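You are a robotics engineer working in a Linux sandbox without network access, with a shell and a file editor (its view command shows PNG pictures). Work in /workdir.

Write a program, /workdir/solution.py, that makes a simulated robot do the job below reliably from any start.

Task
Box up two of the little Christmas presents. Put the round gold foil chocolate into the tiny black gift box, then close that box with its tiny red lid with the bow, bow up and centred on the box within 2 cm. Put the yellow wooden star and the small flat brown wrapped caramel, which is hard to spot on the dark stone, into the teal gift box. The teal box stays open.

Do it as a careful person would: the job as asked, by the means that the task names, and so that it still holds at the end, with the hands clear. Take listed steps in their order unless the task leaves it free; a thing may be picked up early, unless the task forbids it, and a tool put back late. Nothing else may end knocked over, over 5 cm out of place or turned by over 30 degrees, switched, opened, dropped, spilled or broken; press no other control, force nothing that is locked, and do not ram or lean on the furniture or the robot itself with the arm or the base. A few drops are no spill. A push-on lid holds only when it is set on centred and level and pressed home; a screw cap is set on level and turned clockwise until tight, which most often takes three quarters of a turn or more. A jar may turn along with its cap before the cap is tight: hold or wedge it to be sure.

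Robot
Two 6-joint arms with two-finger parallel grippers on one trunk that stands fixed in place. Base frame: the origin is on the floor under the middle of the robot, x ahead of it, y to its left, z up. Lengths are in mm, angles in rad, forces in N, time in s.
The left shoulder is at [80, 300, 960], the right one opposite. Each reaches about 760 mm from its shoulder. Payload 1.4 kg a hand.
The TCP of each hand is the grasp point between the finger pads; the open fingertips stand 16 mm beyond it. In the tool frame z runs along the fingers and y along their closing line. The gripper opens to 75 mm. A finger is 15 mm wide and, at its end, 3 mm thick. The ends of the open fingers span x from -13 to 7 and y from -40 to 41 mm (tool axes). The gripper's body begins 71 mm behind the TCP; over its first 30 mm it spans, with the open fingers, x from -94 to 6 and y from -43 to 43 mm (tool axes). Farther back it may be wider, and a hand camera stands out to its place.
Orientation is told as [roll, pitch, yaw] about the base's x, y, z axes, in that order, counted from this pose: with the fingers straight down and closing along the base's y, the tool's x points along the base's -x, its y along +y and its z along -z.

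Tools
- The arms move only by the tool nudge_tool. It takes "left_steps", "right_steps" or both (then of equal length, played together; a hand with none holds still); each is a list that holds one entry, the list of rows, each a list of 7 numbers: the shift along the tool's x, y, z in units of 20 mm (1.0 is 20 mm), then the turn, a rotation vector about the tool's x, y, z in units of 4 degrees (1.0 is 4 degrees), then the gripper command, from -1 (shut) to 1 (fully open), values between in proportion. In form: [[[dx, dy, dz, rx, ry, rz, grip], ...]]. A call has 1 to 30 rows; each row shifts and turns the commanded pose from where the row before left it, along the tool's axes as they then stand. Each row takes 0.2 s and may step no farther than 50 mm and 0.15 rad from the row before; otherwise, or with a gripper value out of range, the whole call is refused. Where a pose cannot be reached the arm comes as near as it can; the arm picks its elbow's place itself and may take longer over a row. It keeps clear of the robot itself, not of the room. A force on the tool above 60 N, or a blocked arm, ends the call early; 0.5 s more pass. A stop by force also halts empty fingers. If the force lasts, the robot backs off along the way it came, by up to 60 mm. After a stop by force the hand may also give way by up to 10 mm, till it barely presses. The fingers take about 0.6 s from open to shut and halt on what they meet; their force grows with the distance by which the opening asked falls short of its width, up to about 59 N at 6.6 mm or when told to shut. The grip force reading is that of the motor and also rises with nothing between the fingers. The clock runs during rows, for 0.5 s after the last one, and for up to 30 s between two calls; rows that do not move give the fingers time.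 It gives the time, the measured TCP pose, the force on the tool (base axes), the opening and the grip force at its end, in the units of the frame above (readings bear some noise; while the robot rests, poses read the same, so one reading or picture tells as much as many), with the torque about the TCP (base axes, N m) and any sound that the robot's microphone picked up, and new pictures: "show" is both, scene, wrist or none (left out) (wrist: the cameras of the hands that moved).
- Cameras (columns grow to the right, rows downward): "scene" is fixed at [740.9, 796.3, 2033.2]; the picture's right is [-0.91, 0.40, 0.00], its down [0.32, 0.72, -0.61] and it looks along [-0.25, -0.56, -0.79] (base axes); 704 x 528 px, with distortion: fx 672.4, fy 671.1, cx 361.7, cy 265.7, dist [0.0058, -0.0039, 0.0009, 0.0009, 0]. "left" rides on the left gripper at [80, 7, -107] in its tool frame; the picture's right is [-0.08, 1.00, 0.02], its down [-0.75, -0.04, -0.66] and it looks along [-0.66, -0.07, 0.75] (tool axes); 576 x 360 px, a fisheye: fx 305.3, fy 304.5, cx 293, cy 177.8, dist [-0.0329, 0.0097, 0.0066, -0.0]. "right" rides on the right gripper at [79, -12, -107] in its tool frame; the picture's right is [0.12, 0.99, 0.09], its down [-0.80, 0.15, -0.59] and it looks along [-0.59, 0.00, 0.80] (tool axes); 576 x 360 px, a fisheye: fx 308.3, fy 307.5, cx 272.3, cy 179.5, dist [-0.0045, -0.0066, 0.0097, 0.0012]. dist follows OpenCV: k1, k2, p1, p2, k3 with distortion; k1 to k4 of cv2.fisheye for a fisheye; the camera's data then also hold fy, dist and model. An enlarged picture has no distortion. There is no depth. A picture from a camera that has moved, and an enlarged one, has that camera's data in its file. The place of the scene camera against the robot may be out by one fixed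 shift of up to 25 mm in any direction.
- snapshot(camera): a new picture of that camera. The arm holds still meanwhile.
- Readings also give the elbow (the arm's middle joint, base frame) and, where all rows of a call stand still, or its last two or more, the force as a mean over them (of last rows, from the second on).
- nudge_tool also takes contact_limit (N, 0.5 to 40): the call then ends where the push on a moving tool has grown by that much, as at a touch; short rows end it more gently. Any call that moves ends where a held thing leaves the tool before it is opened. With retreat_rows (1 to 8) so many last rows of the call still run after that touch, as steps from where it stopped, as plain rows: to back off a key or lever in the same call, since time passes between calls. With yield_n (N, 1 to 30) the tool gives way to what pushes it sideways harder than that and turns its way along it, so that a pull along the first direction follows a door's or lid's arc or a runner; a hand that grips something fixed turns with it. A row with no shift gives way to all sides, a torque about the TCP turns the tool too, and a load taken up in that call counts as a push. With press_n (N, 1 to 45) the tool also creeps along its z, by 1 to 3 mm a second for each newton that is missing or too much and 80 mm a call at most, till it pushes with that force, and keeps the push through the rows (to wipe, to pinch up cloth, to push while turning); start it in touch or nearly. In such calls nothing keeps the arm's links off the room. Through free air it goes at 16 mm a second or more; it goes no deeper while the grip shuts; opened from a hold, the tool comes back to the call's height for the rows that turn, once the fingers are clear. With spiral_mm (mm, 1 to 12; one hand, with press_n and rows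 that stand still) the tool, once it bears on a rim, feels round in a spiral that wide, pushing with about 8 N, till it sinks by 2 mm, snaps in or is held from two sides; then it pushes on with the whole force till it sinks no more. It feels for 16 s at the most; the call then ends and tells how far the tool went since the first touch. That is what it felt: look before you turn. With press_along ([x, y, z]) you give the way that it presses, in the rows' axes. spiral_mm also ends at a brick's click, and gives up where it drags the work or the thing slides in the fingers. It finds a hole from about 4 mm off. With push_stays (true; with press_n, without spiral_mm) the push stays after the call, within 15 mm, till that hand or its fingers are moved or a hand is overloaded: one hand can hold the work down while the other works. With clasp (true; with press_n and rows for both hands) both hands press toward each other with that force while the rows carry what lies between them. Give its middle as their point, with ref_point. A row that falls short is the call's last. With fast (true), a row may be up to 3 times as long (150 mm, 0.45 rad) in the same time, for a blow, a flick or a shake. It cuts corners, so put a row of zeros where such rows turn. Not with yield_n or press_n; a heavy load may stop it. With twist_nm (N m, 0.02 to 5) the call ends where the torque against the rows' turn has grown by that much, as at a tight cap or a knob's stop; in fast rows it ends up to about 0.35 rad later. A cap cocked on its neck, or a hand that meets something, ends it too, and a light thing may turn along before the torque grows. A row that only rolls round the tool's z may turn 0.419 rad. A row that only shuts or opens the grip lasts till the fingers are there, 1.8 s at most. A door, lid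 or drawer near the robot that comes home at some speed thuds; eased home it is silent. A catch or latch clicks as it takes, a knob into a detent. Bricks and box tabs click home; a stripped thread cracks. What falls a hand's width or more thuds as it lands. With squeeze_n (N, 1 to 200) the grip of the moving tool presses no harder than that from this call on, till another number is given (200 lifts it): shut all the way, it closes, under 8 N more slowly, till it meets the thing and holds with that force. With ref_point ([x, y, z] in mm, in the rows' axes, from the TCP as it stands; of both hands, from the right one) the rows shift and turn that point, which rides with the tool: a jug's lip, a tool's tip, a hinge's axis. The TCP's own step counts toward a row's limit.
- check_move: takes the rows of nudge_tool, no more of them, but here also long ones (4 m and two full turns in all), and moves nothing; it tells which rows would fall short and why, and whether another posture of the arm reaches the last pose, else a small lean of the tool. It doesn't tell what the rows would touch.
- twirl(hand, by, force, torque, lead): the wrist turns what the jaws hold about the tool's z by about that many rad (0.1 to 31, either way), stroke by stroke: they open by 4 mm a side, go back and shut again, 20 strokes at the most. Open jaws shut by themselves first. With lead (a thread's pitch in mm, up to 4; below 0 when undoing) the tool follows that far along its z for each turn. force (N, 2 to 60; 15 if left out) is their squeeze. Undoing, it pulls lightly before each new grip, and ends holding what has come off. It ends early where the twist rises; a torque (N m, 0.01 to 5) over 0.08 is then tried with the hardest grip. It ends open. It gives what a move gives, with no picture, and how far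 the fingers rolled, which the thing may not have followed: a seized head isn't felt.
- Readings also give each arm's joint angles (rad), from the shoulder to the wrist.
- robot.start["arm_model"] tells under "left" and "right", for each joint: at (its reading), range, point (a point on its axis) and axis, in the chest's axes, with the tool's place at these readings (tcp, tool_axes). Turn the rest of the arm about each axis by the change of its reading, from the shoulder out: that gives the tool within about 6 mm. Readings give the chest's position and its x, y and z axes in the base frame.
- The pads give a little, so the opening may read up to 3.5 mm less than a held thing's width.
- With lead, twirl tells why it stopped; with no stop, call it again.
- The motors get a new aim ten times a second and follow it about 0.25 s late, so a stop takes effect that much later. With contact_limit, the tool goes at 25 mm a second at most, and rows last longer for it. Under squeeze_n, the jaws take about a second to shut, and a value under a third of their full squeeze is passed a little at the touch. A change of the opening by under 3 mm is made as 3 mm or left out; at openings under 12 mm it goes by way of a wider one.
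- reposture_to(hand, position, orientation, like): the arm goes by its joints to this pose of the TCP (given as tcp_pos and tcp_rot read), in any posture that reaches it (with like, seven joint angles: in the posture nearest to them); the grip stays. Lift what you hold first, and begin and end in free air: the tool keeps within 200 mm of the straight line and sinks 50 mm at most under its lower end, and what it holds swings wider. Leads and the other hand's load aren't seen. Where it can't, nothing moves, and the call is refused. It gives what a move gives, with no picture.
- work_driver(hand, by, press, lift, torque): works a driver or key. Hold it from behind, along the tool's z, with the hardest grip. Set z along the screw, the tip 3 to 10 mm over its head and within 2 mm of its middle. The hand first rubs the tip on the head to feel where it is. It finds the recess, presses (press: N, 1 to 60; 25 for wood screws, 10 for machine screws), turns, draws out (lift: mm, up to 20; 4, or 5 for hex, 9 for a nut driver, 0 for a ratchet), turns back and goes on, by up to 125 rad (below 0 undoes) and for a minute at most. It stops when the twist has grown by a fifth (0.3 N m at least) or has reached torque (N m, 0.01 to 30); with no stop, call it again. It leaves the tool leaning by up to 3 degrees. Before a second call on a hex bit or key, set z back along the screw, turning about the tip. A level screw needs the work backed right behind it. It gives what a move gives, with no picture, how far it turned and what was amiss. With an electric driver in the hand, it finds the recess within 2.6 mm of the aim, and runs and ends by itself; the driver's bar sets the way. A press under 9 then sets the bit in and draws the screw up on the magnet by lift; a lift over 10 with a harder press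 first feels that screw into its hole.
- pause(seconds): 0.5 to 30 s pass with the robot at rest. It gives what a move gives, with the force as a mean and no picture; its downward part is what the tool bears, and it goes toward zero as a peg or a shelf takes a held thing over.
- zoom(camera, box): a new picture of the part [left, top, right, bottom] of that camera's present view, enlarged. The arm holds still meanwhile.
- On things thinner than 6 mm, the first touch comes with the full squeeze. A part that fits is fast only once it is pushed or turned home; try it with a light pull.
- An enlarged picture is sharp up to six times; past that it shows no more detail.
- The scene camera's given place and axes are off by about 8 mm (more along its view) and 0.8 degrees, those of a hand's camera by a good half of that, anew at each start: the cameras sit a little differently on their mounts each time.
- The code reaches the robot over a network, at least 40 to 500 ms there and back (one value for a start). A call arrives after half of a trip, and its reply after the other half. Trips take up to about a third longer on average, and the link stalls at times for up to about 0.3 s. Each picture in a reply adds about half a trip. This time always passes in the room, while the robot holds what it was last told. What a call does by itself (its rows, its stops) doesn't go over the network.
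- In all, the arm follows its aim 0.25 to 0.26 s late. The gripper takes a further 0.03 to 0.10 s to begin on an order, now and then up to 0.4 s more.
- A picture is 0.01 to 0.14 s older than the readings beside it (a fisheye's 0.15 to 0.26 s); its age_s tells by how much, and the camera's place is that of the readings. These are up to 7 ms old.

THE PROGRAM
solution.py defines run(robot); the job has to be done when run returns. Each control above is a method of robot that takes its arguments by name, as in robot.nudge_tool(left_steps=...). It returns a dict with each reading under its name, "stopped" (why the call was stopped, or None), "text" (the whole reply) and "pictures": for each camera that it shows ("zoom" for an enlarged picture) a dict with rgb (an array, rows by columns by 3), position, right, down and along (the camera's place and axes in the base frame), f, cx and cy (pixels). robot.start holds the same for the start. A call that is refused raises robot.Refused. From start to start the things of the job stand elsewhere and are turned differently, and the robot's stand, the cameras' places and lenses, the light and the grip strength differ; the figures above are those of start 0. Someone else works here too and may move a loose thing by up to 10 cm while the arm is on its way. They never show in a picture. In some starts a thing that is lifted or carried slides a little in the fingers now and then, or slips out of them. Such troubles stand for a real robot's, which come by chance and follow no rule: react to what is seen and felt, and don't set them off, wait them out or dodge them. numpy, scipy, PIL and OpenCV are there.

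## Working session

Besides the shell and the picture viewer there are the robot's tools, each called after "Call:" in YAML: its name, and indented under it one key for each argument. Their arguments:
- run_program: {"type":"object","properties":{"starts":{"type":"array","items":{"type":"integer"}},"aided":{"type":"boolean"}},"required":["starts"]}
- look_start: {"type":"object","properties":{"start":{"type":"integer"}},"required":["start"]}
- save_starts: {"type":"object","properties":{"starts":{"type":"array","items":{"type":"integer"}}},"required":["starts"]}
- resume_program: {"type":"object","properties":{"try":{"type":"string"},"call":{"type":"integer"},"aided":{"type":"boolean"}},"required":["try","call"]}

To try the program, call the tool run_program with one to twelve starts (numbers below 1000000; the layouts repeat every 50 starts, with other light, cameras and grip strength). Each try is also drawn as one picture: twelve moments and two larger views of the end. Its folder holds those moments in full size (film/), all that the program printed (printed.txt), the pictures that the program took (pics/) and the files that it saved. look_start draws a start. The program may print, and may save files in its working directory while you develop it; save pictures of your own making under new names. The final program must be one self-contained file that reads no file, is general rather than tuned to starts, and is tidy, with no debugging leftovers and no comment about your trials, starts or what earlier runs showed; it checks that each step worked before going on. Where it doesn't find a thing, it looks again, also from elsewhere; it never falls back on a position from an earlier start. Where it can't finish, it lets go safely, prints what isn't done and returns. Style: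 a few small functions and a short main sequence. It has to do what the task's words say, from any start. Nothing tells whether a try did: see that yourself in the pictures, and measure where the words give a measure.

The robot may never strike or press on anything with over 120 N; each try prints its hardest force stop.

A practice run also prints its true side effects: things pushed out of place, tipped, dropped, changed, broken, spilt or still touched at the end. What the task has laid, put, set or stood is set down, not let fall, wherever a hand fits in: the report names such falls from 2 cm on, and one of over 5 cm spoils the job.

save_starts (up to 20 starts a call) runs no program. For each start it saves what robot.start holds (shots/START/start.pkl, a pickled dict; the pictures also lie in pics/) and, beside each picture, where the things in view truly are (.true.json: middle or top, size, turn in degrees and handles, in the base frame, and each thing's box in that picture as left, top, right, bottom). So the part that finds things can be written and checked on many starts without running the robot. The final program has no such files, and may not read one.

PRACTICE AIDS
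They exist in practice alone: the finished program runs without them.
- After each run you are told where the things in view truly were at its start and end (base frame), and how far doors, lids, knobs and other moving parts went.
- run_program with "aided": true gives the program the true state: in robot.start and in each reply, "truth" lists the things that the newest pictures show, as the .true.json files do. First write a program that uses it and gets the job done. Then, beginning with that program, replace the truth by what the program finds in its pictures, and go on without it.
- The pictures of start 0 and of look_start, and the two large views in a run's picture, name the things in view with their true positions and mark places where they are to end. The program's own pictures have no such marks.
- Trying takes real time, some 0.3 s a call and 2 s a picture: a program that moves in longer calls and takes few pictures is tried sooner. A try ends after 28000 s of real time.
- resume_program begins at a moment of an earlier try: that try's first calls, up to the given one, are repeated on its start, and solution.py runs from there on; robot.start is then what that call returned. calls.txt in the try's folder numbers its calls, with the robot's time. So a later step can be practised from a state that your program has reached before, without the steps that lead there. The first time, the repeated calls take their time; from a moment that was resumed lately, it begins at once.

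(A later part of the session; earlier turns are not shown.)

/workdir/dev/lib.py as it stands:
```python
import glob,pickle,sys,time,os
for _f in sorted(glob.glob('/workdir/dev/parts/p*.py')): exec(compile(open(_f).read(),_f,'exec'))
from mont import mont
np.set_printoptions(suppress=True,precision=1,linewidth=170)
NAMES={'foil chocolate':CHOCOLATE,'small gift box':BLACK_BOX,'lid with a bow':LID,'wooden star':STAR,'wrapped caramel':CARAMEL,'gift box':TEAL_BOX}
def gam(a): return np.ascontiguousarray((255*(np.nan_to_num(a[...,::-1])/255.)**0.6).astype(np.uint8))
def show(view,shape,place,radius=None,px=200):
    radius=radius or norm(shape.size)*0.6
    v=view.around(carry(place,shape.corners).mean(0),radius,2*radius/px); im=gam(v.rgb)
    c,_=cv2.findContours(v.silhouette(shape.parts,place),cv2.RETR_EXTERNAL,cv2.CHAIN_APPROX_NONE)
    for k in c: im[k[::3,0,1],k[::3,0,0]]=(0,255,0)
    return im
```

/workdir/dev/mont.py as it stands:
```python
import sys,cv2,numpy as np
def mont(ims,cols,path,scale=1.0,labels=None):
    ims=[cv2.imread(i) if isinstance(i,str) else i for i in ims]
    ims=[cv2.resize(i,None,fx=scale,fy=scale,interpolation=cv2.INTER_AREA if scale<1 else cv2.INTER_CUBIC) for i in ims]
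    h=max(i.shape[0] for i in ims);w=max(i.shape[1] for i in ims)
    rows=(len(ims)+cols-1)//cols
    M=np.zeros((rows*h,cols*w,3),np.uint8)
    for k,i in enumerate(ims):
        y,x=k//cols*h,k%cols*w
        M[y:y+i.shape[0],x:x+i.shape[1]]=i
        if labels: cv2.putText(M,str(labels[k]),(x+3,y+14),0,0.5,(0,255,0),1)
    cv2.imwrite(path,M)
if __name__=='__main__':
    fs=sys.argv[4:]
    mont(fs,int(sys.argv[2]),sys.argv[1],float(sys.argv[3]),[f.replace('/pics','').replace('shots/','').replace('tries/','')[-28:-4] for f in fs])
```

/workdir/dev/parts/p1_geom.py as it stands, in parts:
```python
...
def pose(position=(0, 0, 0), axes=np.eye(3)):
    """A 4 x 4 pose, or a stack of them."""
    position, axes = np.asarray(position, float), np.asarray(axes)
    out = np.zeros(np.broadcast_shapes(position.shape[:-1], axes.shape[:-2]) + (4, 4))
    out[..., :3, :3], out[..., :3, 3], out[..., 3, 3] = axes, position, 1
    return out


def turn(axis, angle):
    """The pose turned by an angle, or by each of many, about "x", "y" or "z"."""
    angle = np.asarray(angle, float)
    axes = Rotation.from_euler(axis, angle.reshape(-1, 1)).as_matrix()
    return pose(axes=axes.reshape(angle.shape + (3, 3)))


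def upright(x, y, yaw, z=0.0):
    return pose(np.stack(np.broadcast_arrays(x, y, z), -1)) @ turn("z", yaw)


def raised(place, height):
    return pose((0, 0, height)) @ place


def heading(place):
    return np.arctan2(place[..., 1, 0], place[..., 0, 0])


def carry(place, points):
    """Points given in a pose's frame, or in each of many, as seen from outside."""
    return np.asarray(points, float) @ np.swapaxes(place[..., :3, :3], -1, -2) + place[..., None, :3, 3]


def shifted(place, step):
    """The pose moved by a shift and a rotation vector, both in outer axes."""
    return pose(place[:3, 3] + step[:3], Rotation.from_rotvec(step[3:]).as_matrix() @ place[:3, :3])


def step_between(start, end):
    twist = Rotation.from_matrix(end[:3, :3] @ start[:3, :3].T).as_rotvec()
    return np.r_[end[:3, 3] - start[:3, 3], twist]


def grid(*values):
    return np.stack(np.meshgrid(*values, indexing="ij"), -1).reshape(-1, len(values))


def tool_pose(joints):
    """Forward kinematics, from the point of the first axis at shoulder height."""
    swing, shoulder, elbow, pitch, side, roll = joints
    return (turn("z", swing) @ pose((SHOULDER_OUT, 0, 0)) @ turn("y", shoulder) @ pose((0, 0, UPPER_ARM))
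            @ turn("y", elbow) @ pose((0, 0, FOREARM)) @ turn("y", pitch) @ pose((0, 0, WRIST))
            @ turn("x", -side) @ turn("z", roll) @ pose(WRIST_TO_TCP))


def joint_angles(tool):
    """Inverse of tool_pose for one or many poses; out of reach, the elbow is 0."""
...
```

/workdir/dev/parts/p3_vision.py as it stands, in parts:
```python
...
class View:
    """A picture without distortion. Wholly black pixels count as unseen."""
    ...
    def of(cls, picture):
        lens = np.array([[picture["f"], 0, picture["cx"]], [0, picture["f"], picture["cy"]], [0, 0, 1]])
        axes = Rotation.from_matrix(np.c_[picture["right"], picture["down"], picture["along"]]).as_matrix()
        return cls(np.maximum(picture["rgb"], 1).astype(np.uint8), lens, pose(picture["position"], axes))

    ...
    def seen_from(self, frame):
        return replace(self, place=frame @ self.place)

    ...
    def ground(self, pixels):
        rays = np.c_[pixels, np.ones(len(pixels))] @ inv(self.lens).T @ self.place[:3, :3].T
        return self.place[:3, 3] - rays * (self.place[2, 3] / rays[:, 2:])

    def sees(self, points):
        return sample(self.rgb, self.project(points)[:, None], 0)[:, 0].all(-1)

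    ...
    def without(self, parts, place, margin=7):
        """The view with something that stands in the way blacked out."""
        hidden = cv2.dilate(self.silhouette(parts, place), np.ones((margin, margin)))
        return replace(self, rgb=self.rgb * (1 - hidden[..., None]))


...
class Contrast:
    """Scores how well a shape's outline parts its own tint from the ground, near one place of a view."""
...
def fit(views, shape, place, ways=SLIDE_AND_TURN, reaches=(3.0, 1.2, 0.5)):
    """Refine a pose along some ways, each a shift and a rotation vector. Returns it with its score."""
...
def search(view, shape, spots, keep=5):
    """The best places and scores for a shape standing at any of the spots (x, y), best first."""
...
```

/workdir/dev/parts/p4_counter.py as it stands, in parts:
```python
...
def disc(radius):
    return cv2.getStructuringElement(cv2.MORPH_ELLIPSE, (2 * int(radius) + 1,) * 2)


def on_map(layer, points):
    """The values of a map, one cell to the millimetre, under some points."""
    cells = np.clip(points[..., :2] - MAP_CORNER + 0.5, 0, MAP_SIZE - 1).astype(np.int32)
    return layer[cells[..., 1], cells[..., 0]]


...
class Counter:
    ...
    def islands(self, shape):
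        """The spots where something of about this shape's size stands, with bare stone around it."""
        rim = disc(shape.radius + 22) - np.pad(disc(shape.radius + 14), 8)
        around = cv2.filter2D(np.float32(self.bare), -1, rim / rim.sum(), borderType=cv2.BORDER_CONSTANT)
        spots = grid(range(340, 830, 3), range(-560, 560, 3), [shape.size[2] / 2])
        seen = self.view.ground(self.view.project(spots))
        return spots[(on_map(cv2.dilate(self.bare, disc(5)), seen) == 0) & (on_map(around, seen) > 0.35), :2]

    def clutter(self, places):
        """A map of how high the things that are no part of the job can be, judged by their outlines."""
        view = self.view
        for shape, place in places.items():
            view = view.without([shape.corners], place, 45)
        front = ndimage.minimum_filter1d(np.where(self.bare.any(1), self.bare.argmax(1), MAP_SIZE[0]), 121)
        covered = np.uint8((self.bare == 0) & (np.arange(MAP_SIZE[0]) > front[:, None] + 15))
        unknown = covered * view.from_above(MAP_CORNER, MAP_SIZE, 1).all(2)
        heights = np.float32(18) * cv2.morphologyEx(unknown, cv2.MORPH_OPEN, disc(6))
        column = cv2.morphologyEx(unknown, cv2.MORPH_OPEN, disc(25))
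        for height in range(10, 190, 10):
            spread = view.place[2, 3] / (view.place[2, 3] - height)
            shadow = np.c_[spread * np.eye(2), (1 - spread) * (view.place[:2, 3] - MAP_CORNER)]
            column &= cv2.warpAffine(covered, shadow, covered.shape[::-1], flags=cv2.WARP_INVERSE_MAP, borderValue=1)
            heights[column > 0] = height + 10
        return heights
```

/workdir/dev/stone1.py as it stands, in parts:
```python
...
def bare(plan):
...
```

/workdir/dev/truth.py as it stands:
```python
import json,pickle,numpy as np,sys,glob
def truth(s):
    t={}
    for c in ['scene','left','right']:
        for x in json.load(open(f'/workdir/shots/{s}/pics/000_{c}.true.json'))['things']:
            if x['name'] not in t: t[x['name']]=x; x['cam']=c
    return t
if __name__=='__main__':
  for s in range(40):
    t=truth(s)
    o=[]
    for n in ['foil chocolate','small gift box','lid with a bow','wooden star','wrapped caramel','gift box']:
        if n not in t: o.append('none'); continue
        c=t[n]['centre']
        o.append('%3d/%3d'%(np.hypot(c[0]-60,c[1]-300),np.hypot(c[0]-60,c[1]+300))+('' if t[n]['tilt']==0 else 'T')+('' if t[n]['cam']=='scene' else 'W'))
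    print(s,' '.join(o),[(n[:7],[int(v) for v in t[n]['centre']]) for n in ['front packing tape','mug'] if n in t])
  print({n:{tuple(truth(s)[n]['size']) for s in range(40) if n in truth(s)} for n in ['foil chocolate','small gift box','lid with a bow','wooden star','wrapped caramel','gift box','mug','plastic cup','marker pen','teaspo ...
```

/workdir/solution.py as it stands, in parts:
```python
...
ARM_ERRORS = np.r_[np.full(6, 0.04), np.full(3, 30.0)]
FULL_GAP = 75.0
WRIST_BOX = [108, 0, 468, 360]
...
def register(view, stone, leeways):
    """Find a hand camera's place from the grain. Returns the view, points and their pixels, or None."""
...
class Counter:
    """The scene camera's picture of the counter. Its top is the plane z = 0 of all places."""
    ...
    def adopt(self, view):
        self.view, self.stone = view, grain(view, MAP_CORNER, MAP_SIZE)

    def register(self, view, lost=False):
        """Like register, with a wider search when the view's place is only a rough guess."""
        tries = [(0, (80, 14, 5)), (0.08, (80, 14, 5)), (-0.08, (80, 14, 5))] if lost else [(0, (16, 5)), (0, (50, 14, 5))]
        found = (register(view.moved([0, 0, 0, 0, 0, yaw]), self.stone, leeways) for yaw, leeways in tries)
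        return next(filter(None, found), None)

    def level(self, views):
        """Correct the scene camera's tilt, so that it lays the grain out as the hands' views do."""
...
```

```bash
cd /workdir && cat > dev/parts/p0_head.py <<'E'
"""Box up the presents."""
from dataclasses import dataclass, replace
from functools import cached_property

import cv2
import numpy as np
from numpy.linalg import inv, norm
from scipy import ndimage
from scipy.optimize import least_squares, minimize
from scipy.spatial import ConvexHull
from scipy.spatial.transform import Rotation

SHOULDER_OUT, UPPER_ARM, FOREARM, WRIST = 20.0, 264.0, 252.2, 74.0
WRIST_TO_TCP = np.array([44.0, 0.0, 166.3])
JOINT_RANGE = np.array([[-1.3, -1.0, 0.15, -1.2, -1.2, -2.04], [1.3, 1.6, 2.6, 1.75, 1.2, 2.04]])
JOINT_SPARE = np.array([0.1, 0.1, 0.12, 0.04, 0.1, 0.04])
ARM_ERRORS = np.r_[np.full(6, 0.04), np.full(3, 30.0)]    # usual offsets of the joints and of the arm's foot
FULL_GAP = 75.0
PAD = np.array([-1.0, 0.0, 9.0])                          # the point between the pads that holds small things
WRIST_BOX = [108, 0, 468, 360]
COUNTER_HEIGHT = 910.0                                    # a first guess, which the survey corrects
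MAP_CORNER, MAP_SIZE = np.array([280.0, -660.0]), np.array([630.0, 1320.0])
GRAIN_CELL = 0.7
SLIDE_AND_TURN = np.eye(6)[[0, 1, 5]]
MM_PER_STEP = np.repeat([1, 200], 3)                      # weighs a shift and a rotation vector alike


class Setback(Exception):
    """A step did not work, or something is not where it was."""


E
cat > dev/parts/p2_shapes.py <<'E'
# ---------------------------------------------------------------- shapes

@dataclass(eq=False)
class Shape:
    """A thing as convex parts, with its origin under its middle."""
    name: str
    parts: list
    tint: tuple            # weights on log red, green and blue that make it stand out from its ground
    period: float = np.pi  # the least turn that leaves it looking the same
    sure: float = 0.45     # the outline score from which it counts as seen
    walls: list = None     # the solid parts of a hollow thing
    grips: list = ()       # x, y, heading of the hand, and the width between the pads
    slant: float = 0.0     # how far the closing line may comfortably slope
    squeeze: float = 0.0

    @cached_property
    def corners(self):
        return np.vstack(self.parts)

    @cached_property
    def radius(self):
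        return norm(self.corners[:, :2], axis=1).max()

    @cached_property
    def size(self):
        return np.r_[np.ptp(self.corners[:, :2], axis=0), self.corners[:, 2].max()]

    @cached_property
    def skin(self):
        return wire(self.parts, 6)


def block(length, width, foot, top):
    return grid([-length / 2, length / 2], [-width / 2, width / 2], [foot, top])


def ring(along, across, height, count=16):
    angle = np.arange(count) * 2 * np.pi / count
    return np.c_[along * np.cos(angle), across * np.sin(angle), np.full(count, height)]


def repeated(part, count):
    return list(carry(turn("z", np.arange(count) * 2 * np.pi / count), part))


def open_box(name, length, width, height, wall, **looks):
    ends = repeated(block(wall, width, 0, height) + ((length - wall) / 2, 0, 0), 2)
    sides = repeated(block(length, wall, 0, height) + (0, (width - wall) / 2, 0), 2)
    return Shape(name, [block(length, width, 0, height)], walls=[block(length, width, 0, 2), *ends, *sides], **looks)


def wire(parts, spacing):
    """Points along the edges of convex parts."""
    edges = [part[[face[i - 1], face[i]]] for part in parts for face in ConvexHull(part).simplices for i in range(3)]
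    points = np.vstack([*parts, *(np.linspace(a, b, 2 + int(norm(a - b) / spacing)) for a, b in edges)])
    return points[np.unique(points // spacing, axis=0, return_index=True)[1]]


def finger_parts(gap, sections=4):
    """Both fingers in the tool frame, section by section from the tips."""
    cuts = [grid([back, 6.5], [gap / 2 + inner, gap / 2 + outer], [z]) for z, back, inner, outer in FINGER_CUTS]
    return [np.vstack(cuts[i:i + 2]) * (1, side, 1) for i in range(sections) for side in (1, -1)]


def hand_points(gap):
    """Points all over a hand in the tool frame, for one gap or for each of many."""
    return HAND + np.multiply.outer(np.asarray(gap) / 2, HAND_SPREAD)


FINGER_CUTS = [(16, -5, 0, 2.6), (-10, -30, 1.0, 9.0), (-33, -52, 2, 20), (-54, -94, 3, 30), (-75, -94, 3, 30)]
FINGER = np.vstack([np.linspace((x0, a[3], a[0]), (x1, b[3], b[0]), 9) for a, b in zip(FINGER_CUTS, FINGER_CUTS[1:4])
                    for x0, x1 in ((6.5, 6.5), (a[1], b[1]))])
HOUSING = wire([grid([-100, 12], [-62, 62], [-100, -62]), grid([-130, 10], [-45, 45], [-200, -125]),
                grid([66, 108], [-32, 32], [-137, -95])], 16)
HAND = np.vstack([FINGER, FINGER * (1, -1, 1), HOUSING])
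HAND_SPREAD = np.outer(np.repeat([1, -1, 0], [len(FINGER), len(FINGER), len(HOUSING)]), (0, 1, 0))

STAR_POINT = [(x, y, z) for x, y in ((0, 0), (15.3, -11.1), (38, 0), (15.3, 11.1)) for z in (0, 16)]
BLACK_BOX = open_box("black box", 48, 34, 27, 2, tint=(-4, -4, 5))
TEAL_BOX = open_box("teal box", 100.5, 100.5, 62, 4, tint=(-4, 3, 1), period=np.pi / 2, sure=0.35)
CHOCOLATE = Shape("chocolate", [np.vstack([ring(r, r, z) for r, z in ((9, 0), (11.5, 4), (11.5, 9), (9, 14), (4, 17.5))])],
                  (3, 5, -8), 0.1, grips=[(0, 0, yaw, 23) for yaw in np.arange(24) * np.pi / 12], slant=0.35, squeeze=5)
LID = Shape("lid", [np.vstack([ring(28, 21, 9), ring(26, 19.5, 15), ring(18, 13.5, 19.5)])], (5, -5, 0), sure=0.35,
            grips=[(0, 0, i * np.pi / 2, (44, 58)[i % 2]) for i in range(4)], slant=0.08, squeeze=6)
STAR = Shape("star", repeated(STAR_POINT, 5), (3, 3, -5), 0.4 * np.pi, slant=0.12, squeeze=15,
             grips=[(-6 * np.cos(yaw), -6 * np.sin(yaw), yaw + flip, 42) for yaw in np.arange(5) * 0.4 * np.pi for flip in (0, np.pi)])
CARAMEL = Shape("caramel", [np.vstack([block(90, 16, 4, 8), block(40, 26, 0, 10), block(55, 10, 0, 18)])], (14, -7, -10), sure=0.35,
                grips=[(0, 0, 0, 26), (0, 0, np.pi, 26)], slant=0.25, squeeze=5)


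E
python3 - <<'E'
s=open('/workdir/dev/parts/p4_counter.py').read()
s=s.replace('''    def clutter(self, places):''','''    def find(self, shape, others):
        """The likeliest place of a thing on the counter, away from the other things, or None."""
        view, spots = self.view, self.islands(shape)
        for other, place in others.items():
            view = view.without(other.parts, place, 3)
        spots = spots[view.sees(np.insert(spots, 2, shape.size[2] / 2, 1))]

        def merit(found):
            place, score = found
            judge = Contrast(self.view, shape, place, 10, 3.0)
            points, inward = judge.outline(place, 60)
            outside, inside = (on_map(self.bare, judge.view.ground(points + way * inward)) for way in (-7, 2))
            return score + 0.4 * np.mean(outside > inside)
        seen = [found for found in search(view, shape, spots, 7) if found[1] > shape.sure]
        return max(seen, key=merit)[0] if seen else None

    def clutter(self, places):''')
open('/workdir/dev/parts/p4_counter.py','w').write(s)
E
cat > dev/parts/p5_hand.py <<'E'
# ---------------------------------------------------------------- the hands

class Hand:
    """One arm. It learns from its camera where its fingers truly are."""

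    def __init__(self, robot, name):
        self.robot, self.name, self.side = robot, name, 1 if name == "left" else -1
        self.base = pose((60, 300 * self.side, 960 - COUNTER_HEIGHT))
        self.errors, self.fixes, self.mount = np.zeros(9), [], pose()
        self.opening, self.load, self.hold = FULL_GAP, None, pose()
        self.read(robot.start)
        self.aim = self.joints

    def read(self, reply):
        axes = Rotation.from_euler("xyz", reply[self.name + "_tcp_rot"]).as_matrix() @ np.diag([-1, 1, -1])
        self.reading = pose(reply[self.name + "_tcp_pos"], axes)
        self.joints = joint_angles(inv(self.base) @ raised(self.reading, -COUNTER_HEIGHT))
        self.gap = reply[self.name + "_finger_gap"]

    def place_at(self, joints, errors=None):
        errors = self.errors if errors is None else errors
        return pose(errors[6:]) @ self.base @ tool_pose(joints + errors[:6])

    def joints_for(self, place):
        return joint_angles(inv(pose(self.errors[6:]) @ self.base) @ place) - self.errors[:6]

    @property
    def place(self):
        return self.place_at(self.joints)

    def bearing(self, point):
        return np.arctan2(point[1] - self.base[1, 3], point[0] - self.base[0, 3])

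    def posture(self, x, outward, z, lean=0.0, roll=0.0):
        """Joint angles for a place on this arm's side, with the fingers leaning away from the arm."""
        y = outward * self.side
        return self.joints_for(upright(x, y, self.bearing((x, y)), z) @ turn("y", np.pi - lean) @ turn("z", roll * self.side))

    def strain(self, places):
        """A cost for nearing the joints' limits at places and just above them; infinite beyond."""
        joints = self.joints_for(np.stack([places, raised(places, 30)]))
        room = np.minimum(joints - JOINT_RANGE[0], JOINT_RANGE[1] - joints).min(0) - JOINT_SPARE
        return np.where(room.min(-1) > 0, 3 * np.sum(np.maximum(1 - room / 0.25, 0)**2, -1), np.inf)

    def send(self, steps, **options):
        rows = [np.r_[step[:3] / 20, np.degrees(step[3:]) / 4, 2 * self.opening / FULL_GAP - 1].tolist() for step in steps]
        for first in range(0, len(rows), 30):
            reply = self.robot.nudge_tool(**{self.name + "_steps": [rows[first:first + 30]]}, **options)
            self.read(reply)
            if reply["stopped"] or "out of reach" in reply["text"]:
                self.aim = self.joints
                raise Setback(f"the {self.name} arm stopped: {reply['stopped'] or 'out of reach'}")

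    def follow(self, path, stride=30):
        """Go through a list of joint angles, by about `stride` mm a row at most."""
        aims = [self.aim]
        for joints in np.clip(path, *JOINT_RANGE):
            travel = step_between(tool_pose(aims[-1]), tool_pose(joints))
            length = max(norm(travel[:3]), 280 * norm(travel[3:]), 200 * norm(joints - aims[-1]))
            aims += list(np.linspace(aims[-1], joints, 2 + int(length / stride))[1:])
        tools, self.aim = tool_pose(np.array(aims + aims[-1:])), aims[-1]
        self.send([step_between(pose(), inv(a) @ b) for a, b in zip(tools, tools[1:])])

    def steer(self, goal):
        """Move the aim by as much as the fingers are off a place nearby."""
        if norm(step_between(self.place, goal)[3:]) < 0.02:
            goal = pose(goal[:3, 3], self.place[:3, :3])
        step = step_between(tool_pose(self.joints), tool_pose(self.joints_for(goal)))
        self.follow([joint_angles(shifted(tool_pose(self.aim), step))], stride=7)

    def lifted(self, joints, height):
        """The same posture, swung up about the shoulder until the fingers are that much higher."""
        reach = norm(tool_pose(joints)[..., :2, 3], axis=-1) - SHOULDER_OUT
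        return joints - np.multiply.outer(height / reach, np.eye(6)[1])

    def grip(self, opening, **options):
        self.opening = min(opening, FULL_GAP)
        self.send(np.zeros((3, 6)), **options)

    def glance(self):
        """The hand camera's view, placed in the tool frame."""
        view = View.of(self.robot.zoom(camera=self.name, box=WRIST_BOX)["pictures"]["zoom"])
        return view.seen_from(self.mount @ inv(self.reading))

    def find_fingers(self):
        """Correct the camera's place on its bracket by where it sees the open fingers."""
        fingers = Shape("fingers", finger_parts(self.gap, 2), (-2, -1, 0))
        self.mount = inv(fit([self.glance()], fingers, pose(), np.eye(6)[:3], (3.0, 3.0, 1.2, 0.6))[0]) @ self.mount

    def learn(self, joints, place):
        """Refit the arm's errors to the places found so far, trusting the near and the recent most."""
        self.fixes = self.fixes[-15:] + [(joints, place)]
        angles = np.array([fix[0] for fix in self.fixes])
        doubt = 0.15 + 6 * norm(angles - joints, axis=1) + np.sqrt(np.arange(len(angles)))[::-1]

        def misfit(errors):
            steps = [step_between(guess, fix[1]) for guess, fix in zip(self.place_at(angles, errors), self.fixes)]
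            return np.r_[(steps * MM_PER_STEP / doubt[:, None]).ravel(), errors / ARM_ERRORS]
        self.errors = least_squares(misfit, self.errors, x_scale=ARM_ERRORS).x


def oversize(fixes):
    """By what factor the places found for the hands are too far apart for the arms' joint angles."""
    spread = np.r_[0.03, 0.02, ARM_ERRORS[:6], ARM_ERRORS]

    def misfit(x):
        errors = {"left": np.r_[x[2:8], x[14:]], "right": x[8:]}
        steps = [step_between(turn("z", x[1]) @ hand.place_at(joints, errors[hand.name]), pose(place[:3, 3] / (1 + x[0]), place[:3, :3]))
                 for hand, joints, place in fixes]
        return np.r_[np.ravel(steps * MM_PER_STEP), x / spread]
    return 1 + least_squares(misfit, np.zeros(len(spread)), x_scale=spread).x[0]


E
sed -i 's/    swing, shoulder, elbow, pitch, side, roll = joints$/    swing, shoulder, elbow, pitch, side, roll = np.moveaxis(joints, -1, 0)/' dev/parts/p1_geom.py
cat > dev/parts/p6_plan.py <<'E'
# ---------------------------------------------------------------- planning

class Terrain:
    """Maps of the heights on the counter, widened by safety margins."""

    def __init__(self, clutter, places, box=None):
        layers = {shape: self.draw(shape, place, clutter.shape) for shape, place in places.items()}
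        self.tight = cv2.dilate(np.max([0 * clutter, *layers.values()], 0), disc(2))
        around = np.max([clutter, *(layers[shape] for shape in layers if shape is not box)], 0)
        self.near, self.wide = cv2.dilate(around, disc(5)), cv2.dilate(around, disc(12))
        self.travel = cv2.dilate(np.maximum(self.tight, clutter), disc(22))

    @staticmethod
    def draw(shape, place, size):
        layer = np.zeros(size, np.float32)
        for part in shape.walls or shape.parts:
            corners = carry(place, part)
            outline = cv2.convexHull(np.int32(16 * (corners[:, :2] - MAP_CORNER)))
            cv2.fillConvexPoly(layer, outline, corners[:, 2].max(), shift=4)
        return layer

    def crowding(self, tools, gaps):
        """A cost for how close a hand comes to things it has no business with."""
        near, wide = (np.sqrt(np.maximum(hand_depth(layer, tools, gaps), 0)) for layer in (self.near, self.wide))
        return near + 0.3 * wide


def depth(layer, places, points):
    """How far points that ride on each of the places reach below a map of heights."""
    points = carry(places, points)
    return np.max(on_map(layer, points) - points[..., 2], -1)


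def hand_depth(layer, tools, gaps):
    batches = np.array_split(np.arange(len(tools)), 1 + len(tools) // 300)
    return np.concatenate([depth(layer, tools[batch], hand_points(gaps[batch])) for batch in batches])


def grasps_of(thing):
    """Tool poses in a thing's frame with the fingertips just off the counter, their widths and their costs."""
    choice = grid(range(len(thing.grips)), np.radians(np.arange(-20, 51, 7)), [0, -1, 1, -2, 2])
    (x, y, yaw, widths), lean, slant = np.array(thing.grips)[choice[:, 0].astype(int)].T, choice[:, 1], choice[:, 2]
    tools = upright(x, y, yaw) @ turn("x", slant * thing.slant) @ turn("y", np.pi - lean) @ pose(-PAD)
    heights = carry(tools, hand_points(widths + GRASP_ROOM))[..., 2]
    tips = heights[:, HAND[:, 2] > PAD[2]].min(1)
    tools[:, 2, 3] += TIP_HEIGHT - tips
    fine = heights.min(1) >= tips
    return tools[fine], widths[fine], (((lean - 0.3) / 0.5)**2 + slant**2)[fine]


def reach_costs(hand, terrain, places, grasps, widths):
    """For each place (rows) and grasp, the cost of taking a thing up or setting it down there."""
    tools = places[:, None] @ grasps
    costs = hand.strain(tools)
    able = np.isfinite(costs)
    gaps = np.broadcast_to(widths + GRASP_ROOM, able.shape)[able]
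    costs[able] += np.where(hand_depth(terrain.tight, tools[able], gaps) > 0, np.inf, terrain.crowding(tools[able], gaps))
    return costs


def seats_for(hand, terrain, thing, box, box_place):
    """Poses in which a thing touches down in or on a box, how far it then settles, and their costs."""
    if thing is LID:
        return box_place @ upright(0, 0, [0, np.pi], box.size[2] - LID_PLUG), np.zeros(2), np.zeros(2)
    shifts = [0, -7, 7] if box is TEAL_BOX else [0]
    x, y, yaw, tilt = grid(shifts, shifts, np.arange(24) * np.pi / 12, [0, -0.25, 0.25, 0.5]).T
    outward, middle = turn("z", hand.bearing(box_place[:3, 3])), thing.size[2] / 2
    seats = (pose(carry(box_place, np.c_[x, y, 0 * x])) @ outward @ turn("y", -tilt) @ inv(outward)
             @ turn("z", heading(box_place) + yaw) @ pose((0, 0, -middle)))
    heights = depth(terrain.tight, seats, thing.skin)
    seats[:, 2, 3] += heights
    fits = heights < box.size[2] - 8
    return seats[fits], (heights - heights.min())[fits], ((tilt / 0.3)**2 + np.hypot(x, y) / 20)[fits]


def seat_costs(hand, terrain, thing, seating, grasps, widths):
    """For each seat (rows) and grasp, its cost and the tool's pose at which the fingers let go."""
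    seats, settles, awkward = seating
    tools = seats[:, None] @ grasps
    able = np.isfinite(hand.strain(tools))
    rows, columns = np.nonzero(able)
    gaps = widths[columns] + RELEASE_ROOM
    lifts = np.maximum(hand_depth(terrain.tight, tools[able], gaps), 0) * (thing is not LID)
    tools[rows, columns, 2, 3] += lifts
    falls, costs = lifts + settles[rows], np.full(able.shape, np.inf)
    costs[able] = np.where(falls < 43, falls / 8 + np.maximum(falls - 16, 0) / 2, np.inf) + awkward[rows] + hand.strain(tools[able])
    costs[costs > costs.min(0) + 3] = np.inf
    rows, columns = np.nonzero(np.isfinite(costs))
    costs[rows, columns] += terrain.crowding(tools[rows, columns], widths[columns] + RELEASE_ROOM)
    return costs, tools


def staging_places(counter, terrain, thing):
    """Free places, well in from the edge, where one hand can leave a thing for the other."""
    free = cv2.morphologyEx(counter.bare, cv2.MORPH_CLOSE, disc(6)) & (terrain.near == 0)
    spots = grid(range(400, 700, 10), range(-200, 201, 10))
    room = on_map(cv2.distanceTransform(free, cv2.DIST_L2, 5), spots) - thing.radius
    costs = np.hypot(spots[:, 0] - 60, abs(spots[:, 1]) + 300) + 3 * np.maximum(40 - room, 0) + 1000 * (room < 8)
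    chosen = []
    for spot in spots[np.argsort(costs)]:
        if len(chosen) < 3 and all(norm(spot - other) > 35 for other in chosen):
            chosen.append(spot)
    return np.array([upright(*spot, yaw) for spot in chosen for yaw in np.arange(0, thing.period, 0.2)])


def plan_move(hands, counter, terrain, thing, box, places):
    """The best next move of a thing: hand, grasp, width, and a staging place unless it goes straight to the box."""
    grasps, widths, awkward = grasps_of(thing)
    stages = staging_places(counter, terrain(thing), thing)
    on_counter = np.concatenate([[places[thing]], stages])
    reach = np.array([reach_costs(hand, terrain(thing), on_counter, grasps, widths) for hand in hands])
    at_box = terrain(thing, box)
    seat = np.array([seat_costs(hand, at_box, thing, seats_for(hand, at_box, thing, box, places[box]), grasps, widths)[0].min(0)
                     for hand in hands]) + awkward
    take, stage = reach[:, :1] + awkward, reach[:, 1:]
    onward = np.min(stage + seat[:, None], (0, 2)) + STAGING_COST
    totals = take + np.concatenate([seat[:, None] - awkward, stage + onward[:, None]], 1)
    if not np.isfinite(totals.min()):
        raise Setback(f"no hand can bring the {thing.name} to the {box.name}")
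    hand, way, grasp = np.unravel_index(totals.argmin(), totals.shape)
    return hands[hand], grasps[grasp], widths[grasp], stages[way - 1] if way else None


E
sed -i 's/^FULL_GAP = 75.0/FULL_GAP = 75.0\nGRASP_ROOM, RELEASE_ROOM = 15.0, 5.0                      # how much wider than a thing the fingers open\nTIP_HEIGHT = 2.0\nLID_PLUG = 3.0\nSTAGING_COST = 4.0/' dev/parts/p0_head.py
cat > dev/plan1.py <<'E'
import sys; sys.path.insert(0,'dev')
from lib import *
from truth import truth
class Fake: pass
def desc(g):
    return 'lean%3d sl%3d'%(np.degrees(np.arctan2(-g[2,0],-g[2,2])),np.degrees(np.arcsin(g[2,1])))
for s in map(int,sys.argv[1:]):
    T=truth(s); R=Fake(); R.start=pickle.load(open(f'shots/{s}/start.pkl','rb')); H=[Hand(R,n) for n in ('left','right')]
    places={sh:upright(*T[n]['centre'][:2],np.radians(T[n]['yaw']+(75 if sh is CARAMEL else 90 if sh is STAR else 0))) for n,sh in NAMES.items()}
    C=Fake(); C.bare=np.zeros((1320,630),np.uint8); C.bare[:,int(min(p[0,3] for p in places.values())-40-280):]=1
    cl=np.zeros((1320,630),np.float32)
    if 'front packing tape' in T: c=T['front packing tape']['centre']; cl[:int(c[1]+660+115),int(c[0]-280):]=170
    if 'mug' in T: c=T['mug']['centre']; cv2.circle(cl,(int(c[0]-280),int(c[1]+660)),50,100,-1)
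    terr=lambda thing,box=None:Terrain(cl,{k:v for k,v in places.items() if k is not thing},box)
    o='%2d'%s; t0=time.time()
    for thing,box in ((CHOCOLATE,BLACK_BOX),(LID,BLACK_BOX),(STAR,TEAL_BOX),(CARAMEL,TEAL_BOX)):
        o+=' | '
        try:
            for i in range(3):
                h,g,w,st=plan_move(H,C,terr,thing,box,places)
                if st is None: break
                o+=h.name[0]+'(%s)>'%desc(g); places[thing]=st
            t=terr(thing,box); S=seats_for(h,t,thing,box,places[box]); c,tl=seat_costs(h,t,thing,S,g[None],np.array([w])); k=c.argmin()
            o+='%s %s f%2d c%.1f'%(h.name[0],desc(g),(tl[k,0]@inv(g)-S[0][k])[2,3]+S[1][k],c.min()); places[thing]=upright(*S[0][k][:2,3],heading(S[0][k]),2)
        except Setback as e: o+='NONE'
    print(o,'%.0fs'%(time.time()-t0),flush=True)
E
(python3 dev/plan1.py $(seq 0 19) > view/p1.txt 2>&1 &  python3 dev/plan1.py $(seq 20 39) > view/p2.txt 2>&1; wait); cat view/p1.txt view/p2.txt | sed 's/lean//g; s/ sl/,/g'
```

```text
 0 | r  22,-20 f 8 c1.1 | l( 29,  0)>r  22,  0 f 0 c0.0 | r( 29,  0)>l  43,  6 f15 c2.4 | l  43,  0 f 8 c1.0 7s
 1 | r  29, 40 f14 c1.9 | r( 43,  0)>r  43,  0 f 0 c0.0 | l  29,  6 f33 c16.1 | l  43,  0 f20 c5.3 4s
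 2 | r  15,  0 f10 c1.3 | r  29,  0 f 0 c0.0 | l  43,  0 f12 c2.3 | l  43,-14 f 5 c1.4 5s
 3 | r  22,  0 f13 c1.8 | r  22,  0 f 0 c0.0 | l  22,  0 f10 c1.3 | l  36,  0 f 4 c0.6 6s
 4 | r  29,  0 f14 c1.8 | r  36,  0 f 0 c0.0 | l  43,  6 f15 c2.3 | l  43,  0 f 8 c1.1 5s
 5 | r  29,-40 f 9 c1.3 | NONE | NONE | l  36, 14 f34 c16.4 3s
 6 | r  15,-20 f10 c1.3 | l  43,  0 f 0 c0.0 | r( 36,  0)>l  36,  6 f22 c6.5 | l  36,  0 f16 c3.0 7s
 7 | r  43,  0 f13 c1.7 | r  43,  0 f 0 c0.0 | l  36,  0 f24 c8.6 | l  22,  0 f15 c4.8 4s
 8 | r  22,-20 f 8 c1.1 | l( 43, -4)>r  22,  0 f 0 c0.0 | r( 22,  0)>l  29,  0 f 9 c1.8 | l  22,  0 f 0 c0.0 9s
 9 | r  29,  0 f11 c1.5 | r  43,  0 f 0 c0.0 | l  36,  0 f16 c2.5 | l  36,  0 f 4 c0.6 5s
10 | r  29, 20 f 9 c1.2 | r( 36,  0)>r  43,  0 f 0 c0.0 | l  36,  0 f14 c2.1 | l  29, 28 f 4 c1.4 5s
11 | r  43, 20 f11 c1.4 | NONE | l  29,  0 f15 c2.2 | l  22, 14 f 0 c0.0 5s
12 | r  22,  0 f13 c1.7 | r  29,  0 f 0 c0.6 | l  29,  6 f15 c3.0 | l  36,  0 f 4 c0.9 5s
13 | r  29, 20 f15 c2.7 | NONE | l  36,  6 f32 c15.3 | r( 43,  0)>l  36,-14 f21 c9.4 4s
14 | r  15,-20 f10 c1.3 | NONE | l  22,  0 f14 c3.2 | l  15, 28 f 8 c1.2 4s
15 | r  36,  0 f15 c1.9 | r  43,  0 f 0 c0.0 | l  36,  0 f16 c2.5 | l  36,  0 f 4 c0.6 5s
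16 | r  29,-20 f 9 c1.2 | l( 29,  0)>r  29,  0 f 0 c0.0 | r( 43,  0)>l  43,  0 f20 c5.1 | l  43,  0 f 8 c1.0 7s
17 | r  29,-20 f 9 c1.2 | l( 15,  0)>r  29,  0 f 0 c0.0 | l  29,  0 f15 c2.2 | l  29,  0 f 0 c0.0 6s
18 | l  43,  0 f13 c1.7 | l( 43,  9)>l  43, -4 f 0 c0.0 | NONE | l  36,-14 f29 c13.4 5s
19 | r  15, 20 f10 c1.3 | l( 29,  0)>r  29,  0 f 0 c0.0 | NONE | r( 36,  0)>l  43,  0 f35 c16.9 5s
20 | r  36,  0 f15 c1.9 | r( 43,  0)>l  36,  0 f 0 c0.0 | l  36,  0 f16 c2.1 | l  36,-14 f 8 c1.1 6s
21 | r  29, 20 f11 c1.5 | l( 15,  0)>r  43,  9 f 0 c0.0 | r( 29,  0)>l  29,  6 f15 c2.9 | r  36,  0 f12 c2.6 7s
22 | r  29,  0 f11 c1.5 | r  43,  0 f 0 c0.1 | NONE | NONE 4s
23 | r  43, 20 f 9 c1.2 | NONE | r( 36, -6)>l  43,  6 f25 c8.6 | r( 29,-28)>l  36,  0 f16 c3.0 6s
24 | r  29,  0 f11 c1.5 | r  22,  0 f 0 c0.0 | l  22,  0 f12 c1.6 | l  29,-28 f 3 c1.1 7s
25 | r  43,  0 f13 c1.7 | r  43,  0 f 0 c0.2 | l  15,  0 f10 c1.3 | l  15, 14 f 0 c0.0 6s
26 | r  43, 20 f11 c2.8 | NONE | NONE | l  36,  0 f30 c12.4 3s
27 | r  36,  0 f12 c1.6 | r  36,  0 f 0 c0.0 | l  36,  6 f20 c5.6 | l  36,-14 f14 c3.0 4s
28 | r  43, 20 f11 c1.4 | NONE | NONE | l  36,  0 f32 c13.2 3s
29 | r  22,  0 f10 c1.4 | r  22,  0 f 0 c0.0 | l  29,  0 f12 c1.6 | l  29,  0 f 0 c0.0 5s
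30 | NONE | r  43,  4 f 0 c0.2 | l  36, -6 f42 c24.7 | l  36,  0 f25 c10.6 3s
31 | l  43, 40 f11 c1.5 | r( 43,  0)>l  43,  0 f 0 c0.0 | r( 36,  0)>l  43,  0 f35 c16.4 | l  29,-14 f17 c8.0 5s
32 | r  29,  0 f14 c1.8 | r  22,  0 f 0 c0.0 | l  22,  0 f12 c1.6 | l  22,-14 f 0 c0.0 6s
33 | l  22,-20 f 8 c1.1 | r( 29,  0)>l  22,  0 f 0 c0.0 | r( 22,  0)>l  29,  0 f15 c1.9 | r( 36,  0)>l  29,  0 f 0 c0.0 8s
34 | r  43,-20 f13 c1.9 | r( 29,  0)>l  43,  0 f 0 c0.4 | l  29,  0 f15 c1.9 | l  22,-14 f 0 c0.2 5s
35 | r  29,  0 f14 c1.8 | r  43,  0 f 0 c0.0 | l  43, -6 f34 c15.4 | l  43,  0 f20 c5.5 4s
36 | r  36,  0 f12 c1.6 | l  36,  0 f 0 c0.0 | r( 22,  0)>l  43,  0 f13 c2.3 | l  15, 28 f 5 c1.0 8s
37 | r  29,  0 f11 c1.5 | r  22,  0 f 0 c0.0 | l  29,  6 f16 c2.9 | l  36, 14 f10 c1.7 5s
38 | r  15,  0 f10 c1.3 | r  36,  0 f 0 c0.0 | l  15,  0 f10 c1.3 | l  36,  0 f 4 c0.6 7s
39 | l  29,-40 f 2 c1.1 | r( 36,  0)>l  43,  0 f 0 c0.0 | r( 29,  0)>l  43,  6 f24 c9.0 | l  29,-14 f13 c2.9 6s
```

```bash
cd /workdir && cat > dev/parts/p7_task.py <<'E'
# ---------------------------------------------------------------- the job

class Bench:
    """The robot at its counter, with the places of the things as last seen."""

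    def __init__(self, robot):
        self.robot, self.counter = robot, None
        self.hands = [Hand(robot, "left"), Hand(robot, "right")]
        self.places, self.packed = {}, {}
        self.clutter = np.zeros(MAP_SIZE[::-1].astype(int), np.float32)

    def terrain(self, thing=None, box=None):
        return Terrain(self.clutter, {shape: place for shape, place in self.places.items() if shape is not thing}, box)

    # ---- moving

    def travel(self, hand, goal):
        """Go to some joint angles low over the counter, rising over whatever is in the way."""
        heights = self.terrain(hand.load).travel
        points = np.vstack([hand_points(FULL_GAP), hand_points(30), *([carry(hand.hold, hand.load.skin)] if hand.load else [])])
        path = np.linspace(hand.joints, goal, 2 + int(norm((goal - hand.joints) * (5, 5, 4, 3, 2, 1.5)) / 0.25))
        lifts = depth(heights, hand.place_at(path), points) + (18 if hand.load else 30)
        lifts = ndimage.maximum_filter1d(np.r_[max(lifts[0], 0), lifts[1:-1], max(lifts[-1], 0)], 3)
        lifts = np.max(lifts - 20 * abs(np.subtract.outer(*[np.arange(len(path))] * 2)), 1)
        hand.follow([*hand.lifted(path, lifts), goal], stride=30 if hand.load else 40)

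    def hover(self, hand, tool, height):
        self.travel(hand, hand.lifted(hand.joints_for(raised(tool, 30)), height - 30))

    def rise(self, hand, height=45):
        hand.steer(raised(hand.place, 25))
        hand.follow([hand.lifted(hand.aim, height - 25)], stride=15)

    def park(self, hand):
        if norm(hand.joints - hand.posture(*PARKED)) > 0.2:
            self.travel(hand, hand.posture(*PARKED))

    def lower(self, hand, tool, gate, tolerance):
        """Come down on a tool pose, lining up by camera before passing the height `gate` above it."""
        for above in (20, 12, 7, 4, 2, 1, 0, 0, 0, 0):
            hand.steer(raised(tool, gate + above))
            view = self.look(hand)
            if above < 10 and norm(step_between(hand.place, tool)[:2]) < tolerance:
                return view
        return view

    def touch_down(self, hand, tool):
        for _ in range(8):
            height = hand.place[2, 3] - tool[2, 3]
            if height < 1:
                break
            hand.steer(raised(tool, max(0.5 * height - 2, 0)))

    # ---- looking

    def look(self, hand, lost=False):
        """The hand camera's view of the counter, without the fingers and their load."""
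        glance = hand.glance().without(finger_parts(hand.gap), pose(), 11)
        if hand.load:
            glance = glance.without(hand.load.parts, hand.hold, 21)
        fix = self.counter.register(glance.seen_from(hand.place), lost)
        if fix:
            hand.learn(hand.joints, fix[0].place @ inv(glance.place))
        return glance.seen_from(hand.place)

    def calibrate(self):
        """Bring the scene camera, the hand cameras and the arms into one frame."""
        for hand in self.hands:
            x, y, _ = hand.place[:3, 3]
            hand.follow([hand.joints_for(pose((min(x, 300), y, 100), hand.place[:3, :3])), hand.posture(*PARKED)])
            hand.find_fingers()
        self.counter, shots = Counter(self.robot), []
        for hand in self.hands:
            for outlook in OUTLOOKS:
                hand.follow([hand.posture(*outlook)], stride=40)
                shots.append((hand, hand.joints, hand.glance().without(finger_parts(hand.gap), pose(), 11)))
            hand.follow([hand.posture(*PARKED)], stride=40)
        views = [glance.seen_from(hand.place_at(joints)) for hand, joints, glance in shots]
        self.counter.level(views)
        self.counter.level(views)
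        found = [self.counter.register(view, lost=True) for view in views]
        fixes = [(hand, joints, fix[0].place @ inv(glance.place)) for (hand, joints, glance), fix in zip(shots, found) if fix]
        factor = oversize(fixes)
        self.counter.adopt(replace(self.counter.view, place=shrunk(self.counter.view.place, factor)))
        for hand, joints, place in fixes:
            hand.learn(joints, shrunk(place, factor))

    def take_stock(self):
        """Find every thing that is not packed yet in the scene camera's picture."""
        found = {}
        for shape in (TEAL_BOX, STAR, LID, BLACK_BOX, CHOCOLATE, CARAMEL):
            place = self.places[shape] if shape in self.packed else self.counter.find(shape, found)
            if place is not None:
                found[shape] = place
        self.places, self.clutter = found, self.counter.clutter(found)

    def confirm(self, view, shape):
        """Find a thing close up near where it was, and note its exact place."""
        spots = self.places[shape][:2, 3] + grid(*[np.arange(-45, 46, 3)] * 2)
        place, score = search(view, shape, spots, 2)[0]
        if score < shape.sure:
            raise Setback(f"the {shape.name} is not where it was")
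        turns = np.round((heading(self.places[shape]) - heading(place)) / shape.period)
        self.places[shape] = place @ turn("z", turns * shape.period)

    # ---- handling

    def pick(self, hand, thing, grasp, width):
        hand.opening = min(width + GRASP_ROOM, FULL_GAP)
        self.hover(hand, self.places[thing] @ grasp, 60)
        self.confirm(self.look(hand), thing)
        tool = self.places[thing] @ grasp
        self.lower(hand, tool, thing.size[2], 2.0)
        self.touch_down(hand, tool)
        self.look(hand)
        hand.grip(0, squeeze_n=thing.squeeze)
        hand.load, hand.hold = thing, inv(hand.place) @ self.places[thing]
        hand.hold[1, 3] = inv(grasp)[1, 3]
        self.rise(hand)
        self.look(hand)

    def release(self, hand, tool, gate, tolerance, room):
        self.lower(hand, tool, gate, tolerance)
        self.touch_down(hand, tool)
        self.look(hand)
        hand.grip(hand.gap + room)
        place = hand.place @ hand.hold
        self.places[hand.load], hand.load = upright(*place[:2, 3], heading(place)), None
        self.look(hand)
        self.rise(hand, gate + 30)
        return self.look(hand)

    def stage(self, hand, place):
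        thing, tool = hand.load, place @ inv(hand.hold)
        self.hover(hand, tool, 35)
        self.confirm(self.release(hand, tool, 5, 5.0, GRASP_ROOM), thing)

    def best_seat(self, hand, box):
        terrain = self.terrain(hand.load, box)
        seating = seats_for(hand, terrain, hand.load, box, self.places[box])
        costs, tools = seat_costs(hand, terrain, hand.load, seating, inv(hand.hold)[None], np.array([hand.gap]))
        if not np.isfinite(costs.min()):
            raise Setback(f"the {box.name} is out of reach")
        return tools[costs.argmin(), 0]

    def seat(self, hand, box):
        thing, tool = hand.load, self.best_seat(hand, box)
        gate = box.size[2] + 5 - carry(tool @ hand.hold, thing.skin)[:, 2].min()
        self.hover(hand, tool, gate + 45)
        self.confirm(self.look(hand), box)
        self.release(hand, self.best_seat(hand, box), max(gate, 8), 1.2, RELEASE_ROOM)
        self.packed[thing] = box
        if thing is LID:
            self.places[thing][2, 3] = 24

    def pack(self, thing, box):
        for _ in range(3):
            hand, grasp, width, stage = plan_move(self.hands, self.counter, self.terrain, thing, box, self.places)
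            self.park(next(other for other in self.hands if other is not hand))
            self.pick(hand, thing, grasp, width)
            if stage is None:
                return self.seat(hand, box)
            self.stage(hand, stage)


def run(robot):
    bench = Bench(robot)
    bench.calibrate()
    bench.take_stock()
    for thing, box in [(CHOCOLATE, BLACK_BOX), (LID, BLACK_BOX), (STAR, TEAL_BOX), (CARAMEL, TEAL_BOX)]:
        bench.pack(thing, box)
    for hand in bench.hands:
        bench.park(hand)
E
python3 - <<'E'
s=open('/workdir/dev/parts/p0_head.py').read()
s=s.replace('WRIST_BOX =','PARKED = (170, 470, 100)\nOUTLOOKS = [(450, 380, 115, 0.31), (470, 210, 115, 0.38), (450, 40, 115, 0.52, 0.44)]\nWRIST_BOX =')
open('/workdir/dev/parts/p0_head.py','w').write(s)
s=open('/workdir/dev/parts/p1_geom.py').read()
s=s.replace('def heading(','def shrunk(place, factor):\n    return pose(place[:3, 3] / factor, place[:3, :3])\n\n\ndef heading(')
open('/workdir/dev/parts/p1_geom.py','w').write(s)
s=open('/workdir/dev/parts/p5_hand.py').read()
s=s.replace('pose(place[:3, 3] / (1 + x[0]), place[:3, :3])','shrunk(place, 1 + x[0])')
open('/workdir/dev/parts/p5_hand.py','w').write(s)
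E
cat > dev/trace.py <<'E'


# ======== dev tracing
import pickle, time as _time, traceback
np.set_printoptions(suppress=True, precision=1, linewidth=170)
LOG = {'looks': [], 'scenes': []}
_state = {'tag': '', 'truth': {}, 'n': 0, 'reply': None}
def _short(a):
    if isinstance(a, (Shape, Hand)): return a.name
    if isinstance(a, np.ndarray) and a.shape == (4, 4): return '[%.1f %.1f %.1f y%.0f t%.0f]' % (*a[:3, 3], np.degrees(heading(a)), np.degrees(np.arccos(min(1, abs(a[2, 2])))))
    if isinstance(a, (bool, np.bool_)) or a is None: return str(a)
    if isinstance(a, (float, int, np.floating)): return '%.2f' % a
    if isinstance(a, (tuple, list)): return '(' + ' '.join(_short(x) for x in a[:5]) + ')'
    return '.'
def _wrap(owner, name, before=False):
    f = getattr(owner, name, None) if owner else globals().get(name)
    if f is None: return
    def g(*a, **k):
        if before: _state['tag'] = name; print('#%d' % _state['n'], name, ' '.join(map(_short, a)))
        r = f(*a, **k)
        if not before: print('   ', name, ' '.join(map(_short, a)), '->', _short(r))
        return r
    setattr(owner, name, g) if owner else globals().update({name: g})
for _n in 'pick stage seat release touch_down take_stock recover look_around inspect draw_closer'.split(): _wrap(Bench, _n, True)
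for _n in 'best_seat is_packed'.split(): _wrap(Bench, _n)
_wrap(None, 'plan_move')
_search = search
def search(view, shape, *a, **k):
    r = _search(view, shape, *a, **k); print('    search', shape.name, _short(r[:2])); return r
_reg = Counter.register
def _r(s, v, *a, **k):
    r = _reg(s, v, *a, **k); _state['reg'] = (len(r[1]), step_between(v.place, r[0].place)[:3]) if r else None; return r
Counter.register = _r
_glance = Hand.glance
def _g(h):
    v = _glance(h)
    LOG['looks'].append(dict(tag=_state['tag'], n=_state['n'], hand=h.name, jpg=cv2.imencode('.png', v.rgb)[1], lens=v.lens, eye=v.place, gap=h.gap, joints=h.joints, place=h.place,
                             load=h.load and h.load.name, hold=h.hold.copy(), truth=dict(_state['truth'])))
    return v
Hand.glance = _g
_look = Bench.look
def _l(b, h, *a, **k):
    v = _look(b, h, *a, **k); LOG['looks'][-1].update(place=h.place, places={s.name: p for s, p in b.places.items()})
    print('      look%d' % (len(LOG['looks']) - 1), _short(h.place), 'reg', *(_state['reg'] or ['NONE'])); return v
Bench.look = _l
_grip = Hand.grip
def _gr(h, o, **k):
    _grip(h, o, **k); print('    grip %.1f -> gap %.1f force %.1f' % (o, h.gap, _state['reply'][h.name + '_grip_force']), _short(h.place))
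Hand.grip = _gr
_ff = Hand.find_fingers
def _f(h): _ff(h); print('mount', h.name, h.mount[:3, 3])
Hand.find_fingers = _f
_ts = Bench.take_stock
def _t(b, *a, **k):
    try: return _ts(b, *a, **k)
    finally:
        v = b.counter.view; LOG['scenes'].append(dict(jpg=cv2.imencode('.png', v.rgb)[1], lens=v.lens, place=v.place, places={s.name: p for s, p in b.places.items()}))
Bench.take_stock = _t
_si = Setback.__init__
def _s(e, *a): _si(e, *a); print('SETBACK #%d' % _state['n'], *a)
Setback.__init__ = _s
class _Spy:
    def __init__(s, r): s._r = r
    def __getattr__(s, n):
        f = getattr(s._r, n)
        if n in ('start', 'Refused'): return f
        def g(**k):
            r = f(**k); _state['n'] += 1
            if n == 'nudge_tool': _state['reply'] = r
            _state['truth'] = {t['name']: t for t in r.get('truth', [])}
            return r
        return g
_run = run
def run(robot):
    t0 = _time.time()
    try: _run(_Spy(robot))
    except Exception: traceback.print_exc(); print('CRASH')
    pickle.dump(LOG, open('log.pkl', 'wb')); print('.' * 1500, 'real %.0f s cpu %.0f' % (_time.time() - t0, _time.process_time()))
E
cat > dev/build.sh <<'E'
#!/bin/sh
# usage: dev/build.sh [trace]
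cd /workdir; cat dev/parts/p*.py > solution.py; [ -n "$1" ] && cat dev/trace.py >> solution.py; python3 -m py_compile solution.py; rm -rf __pycache__
E
chmod +x dev/build.sh; dev/build.sh t
```

```text
(no output)
```

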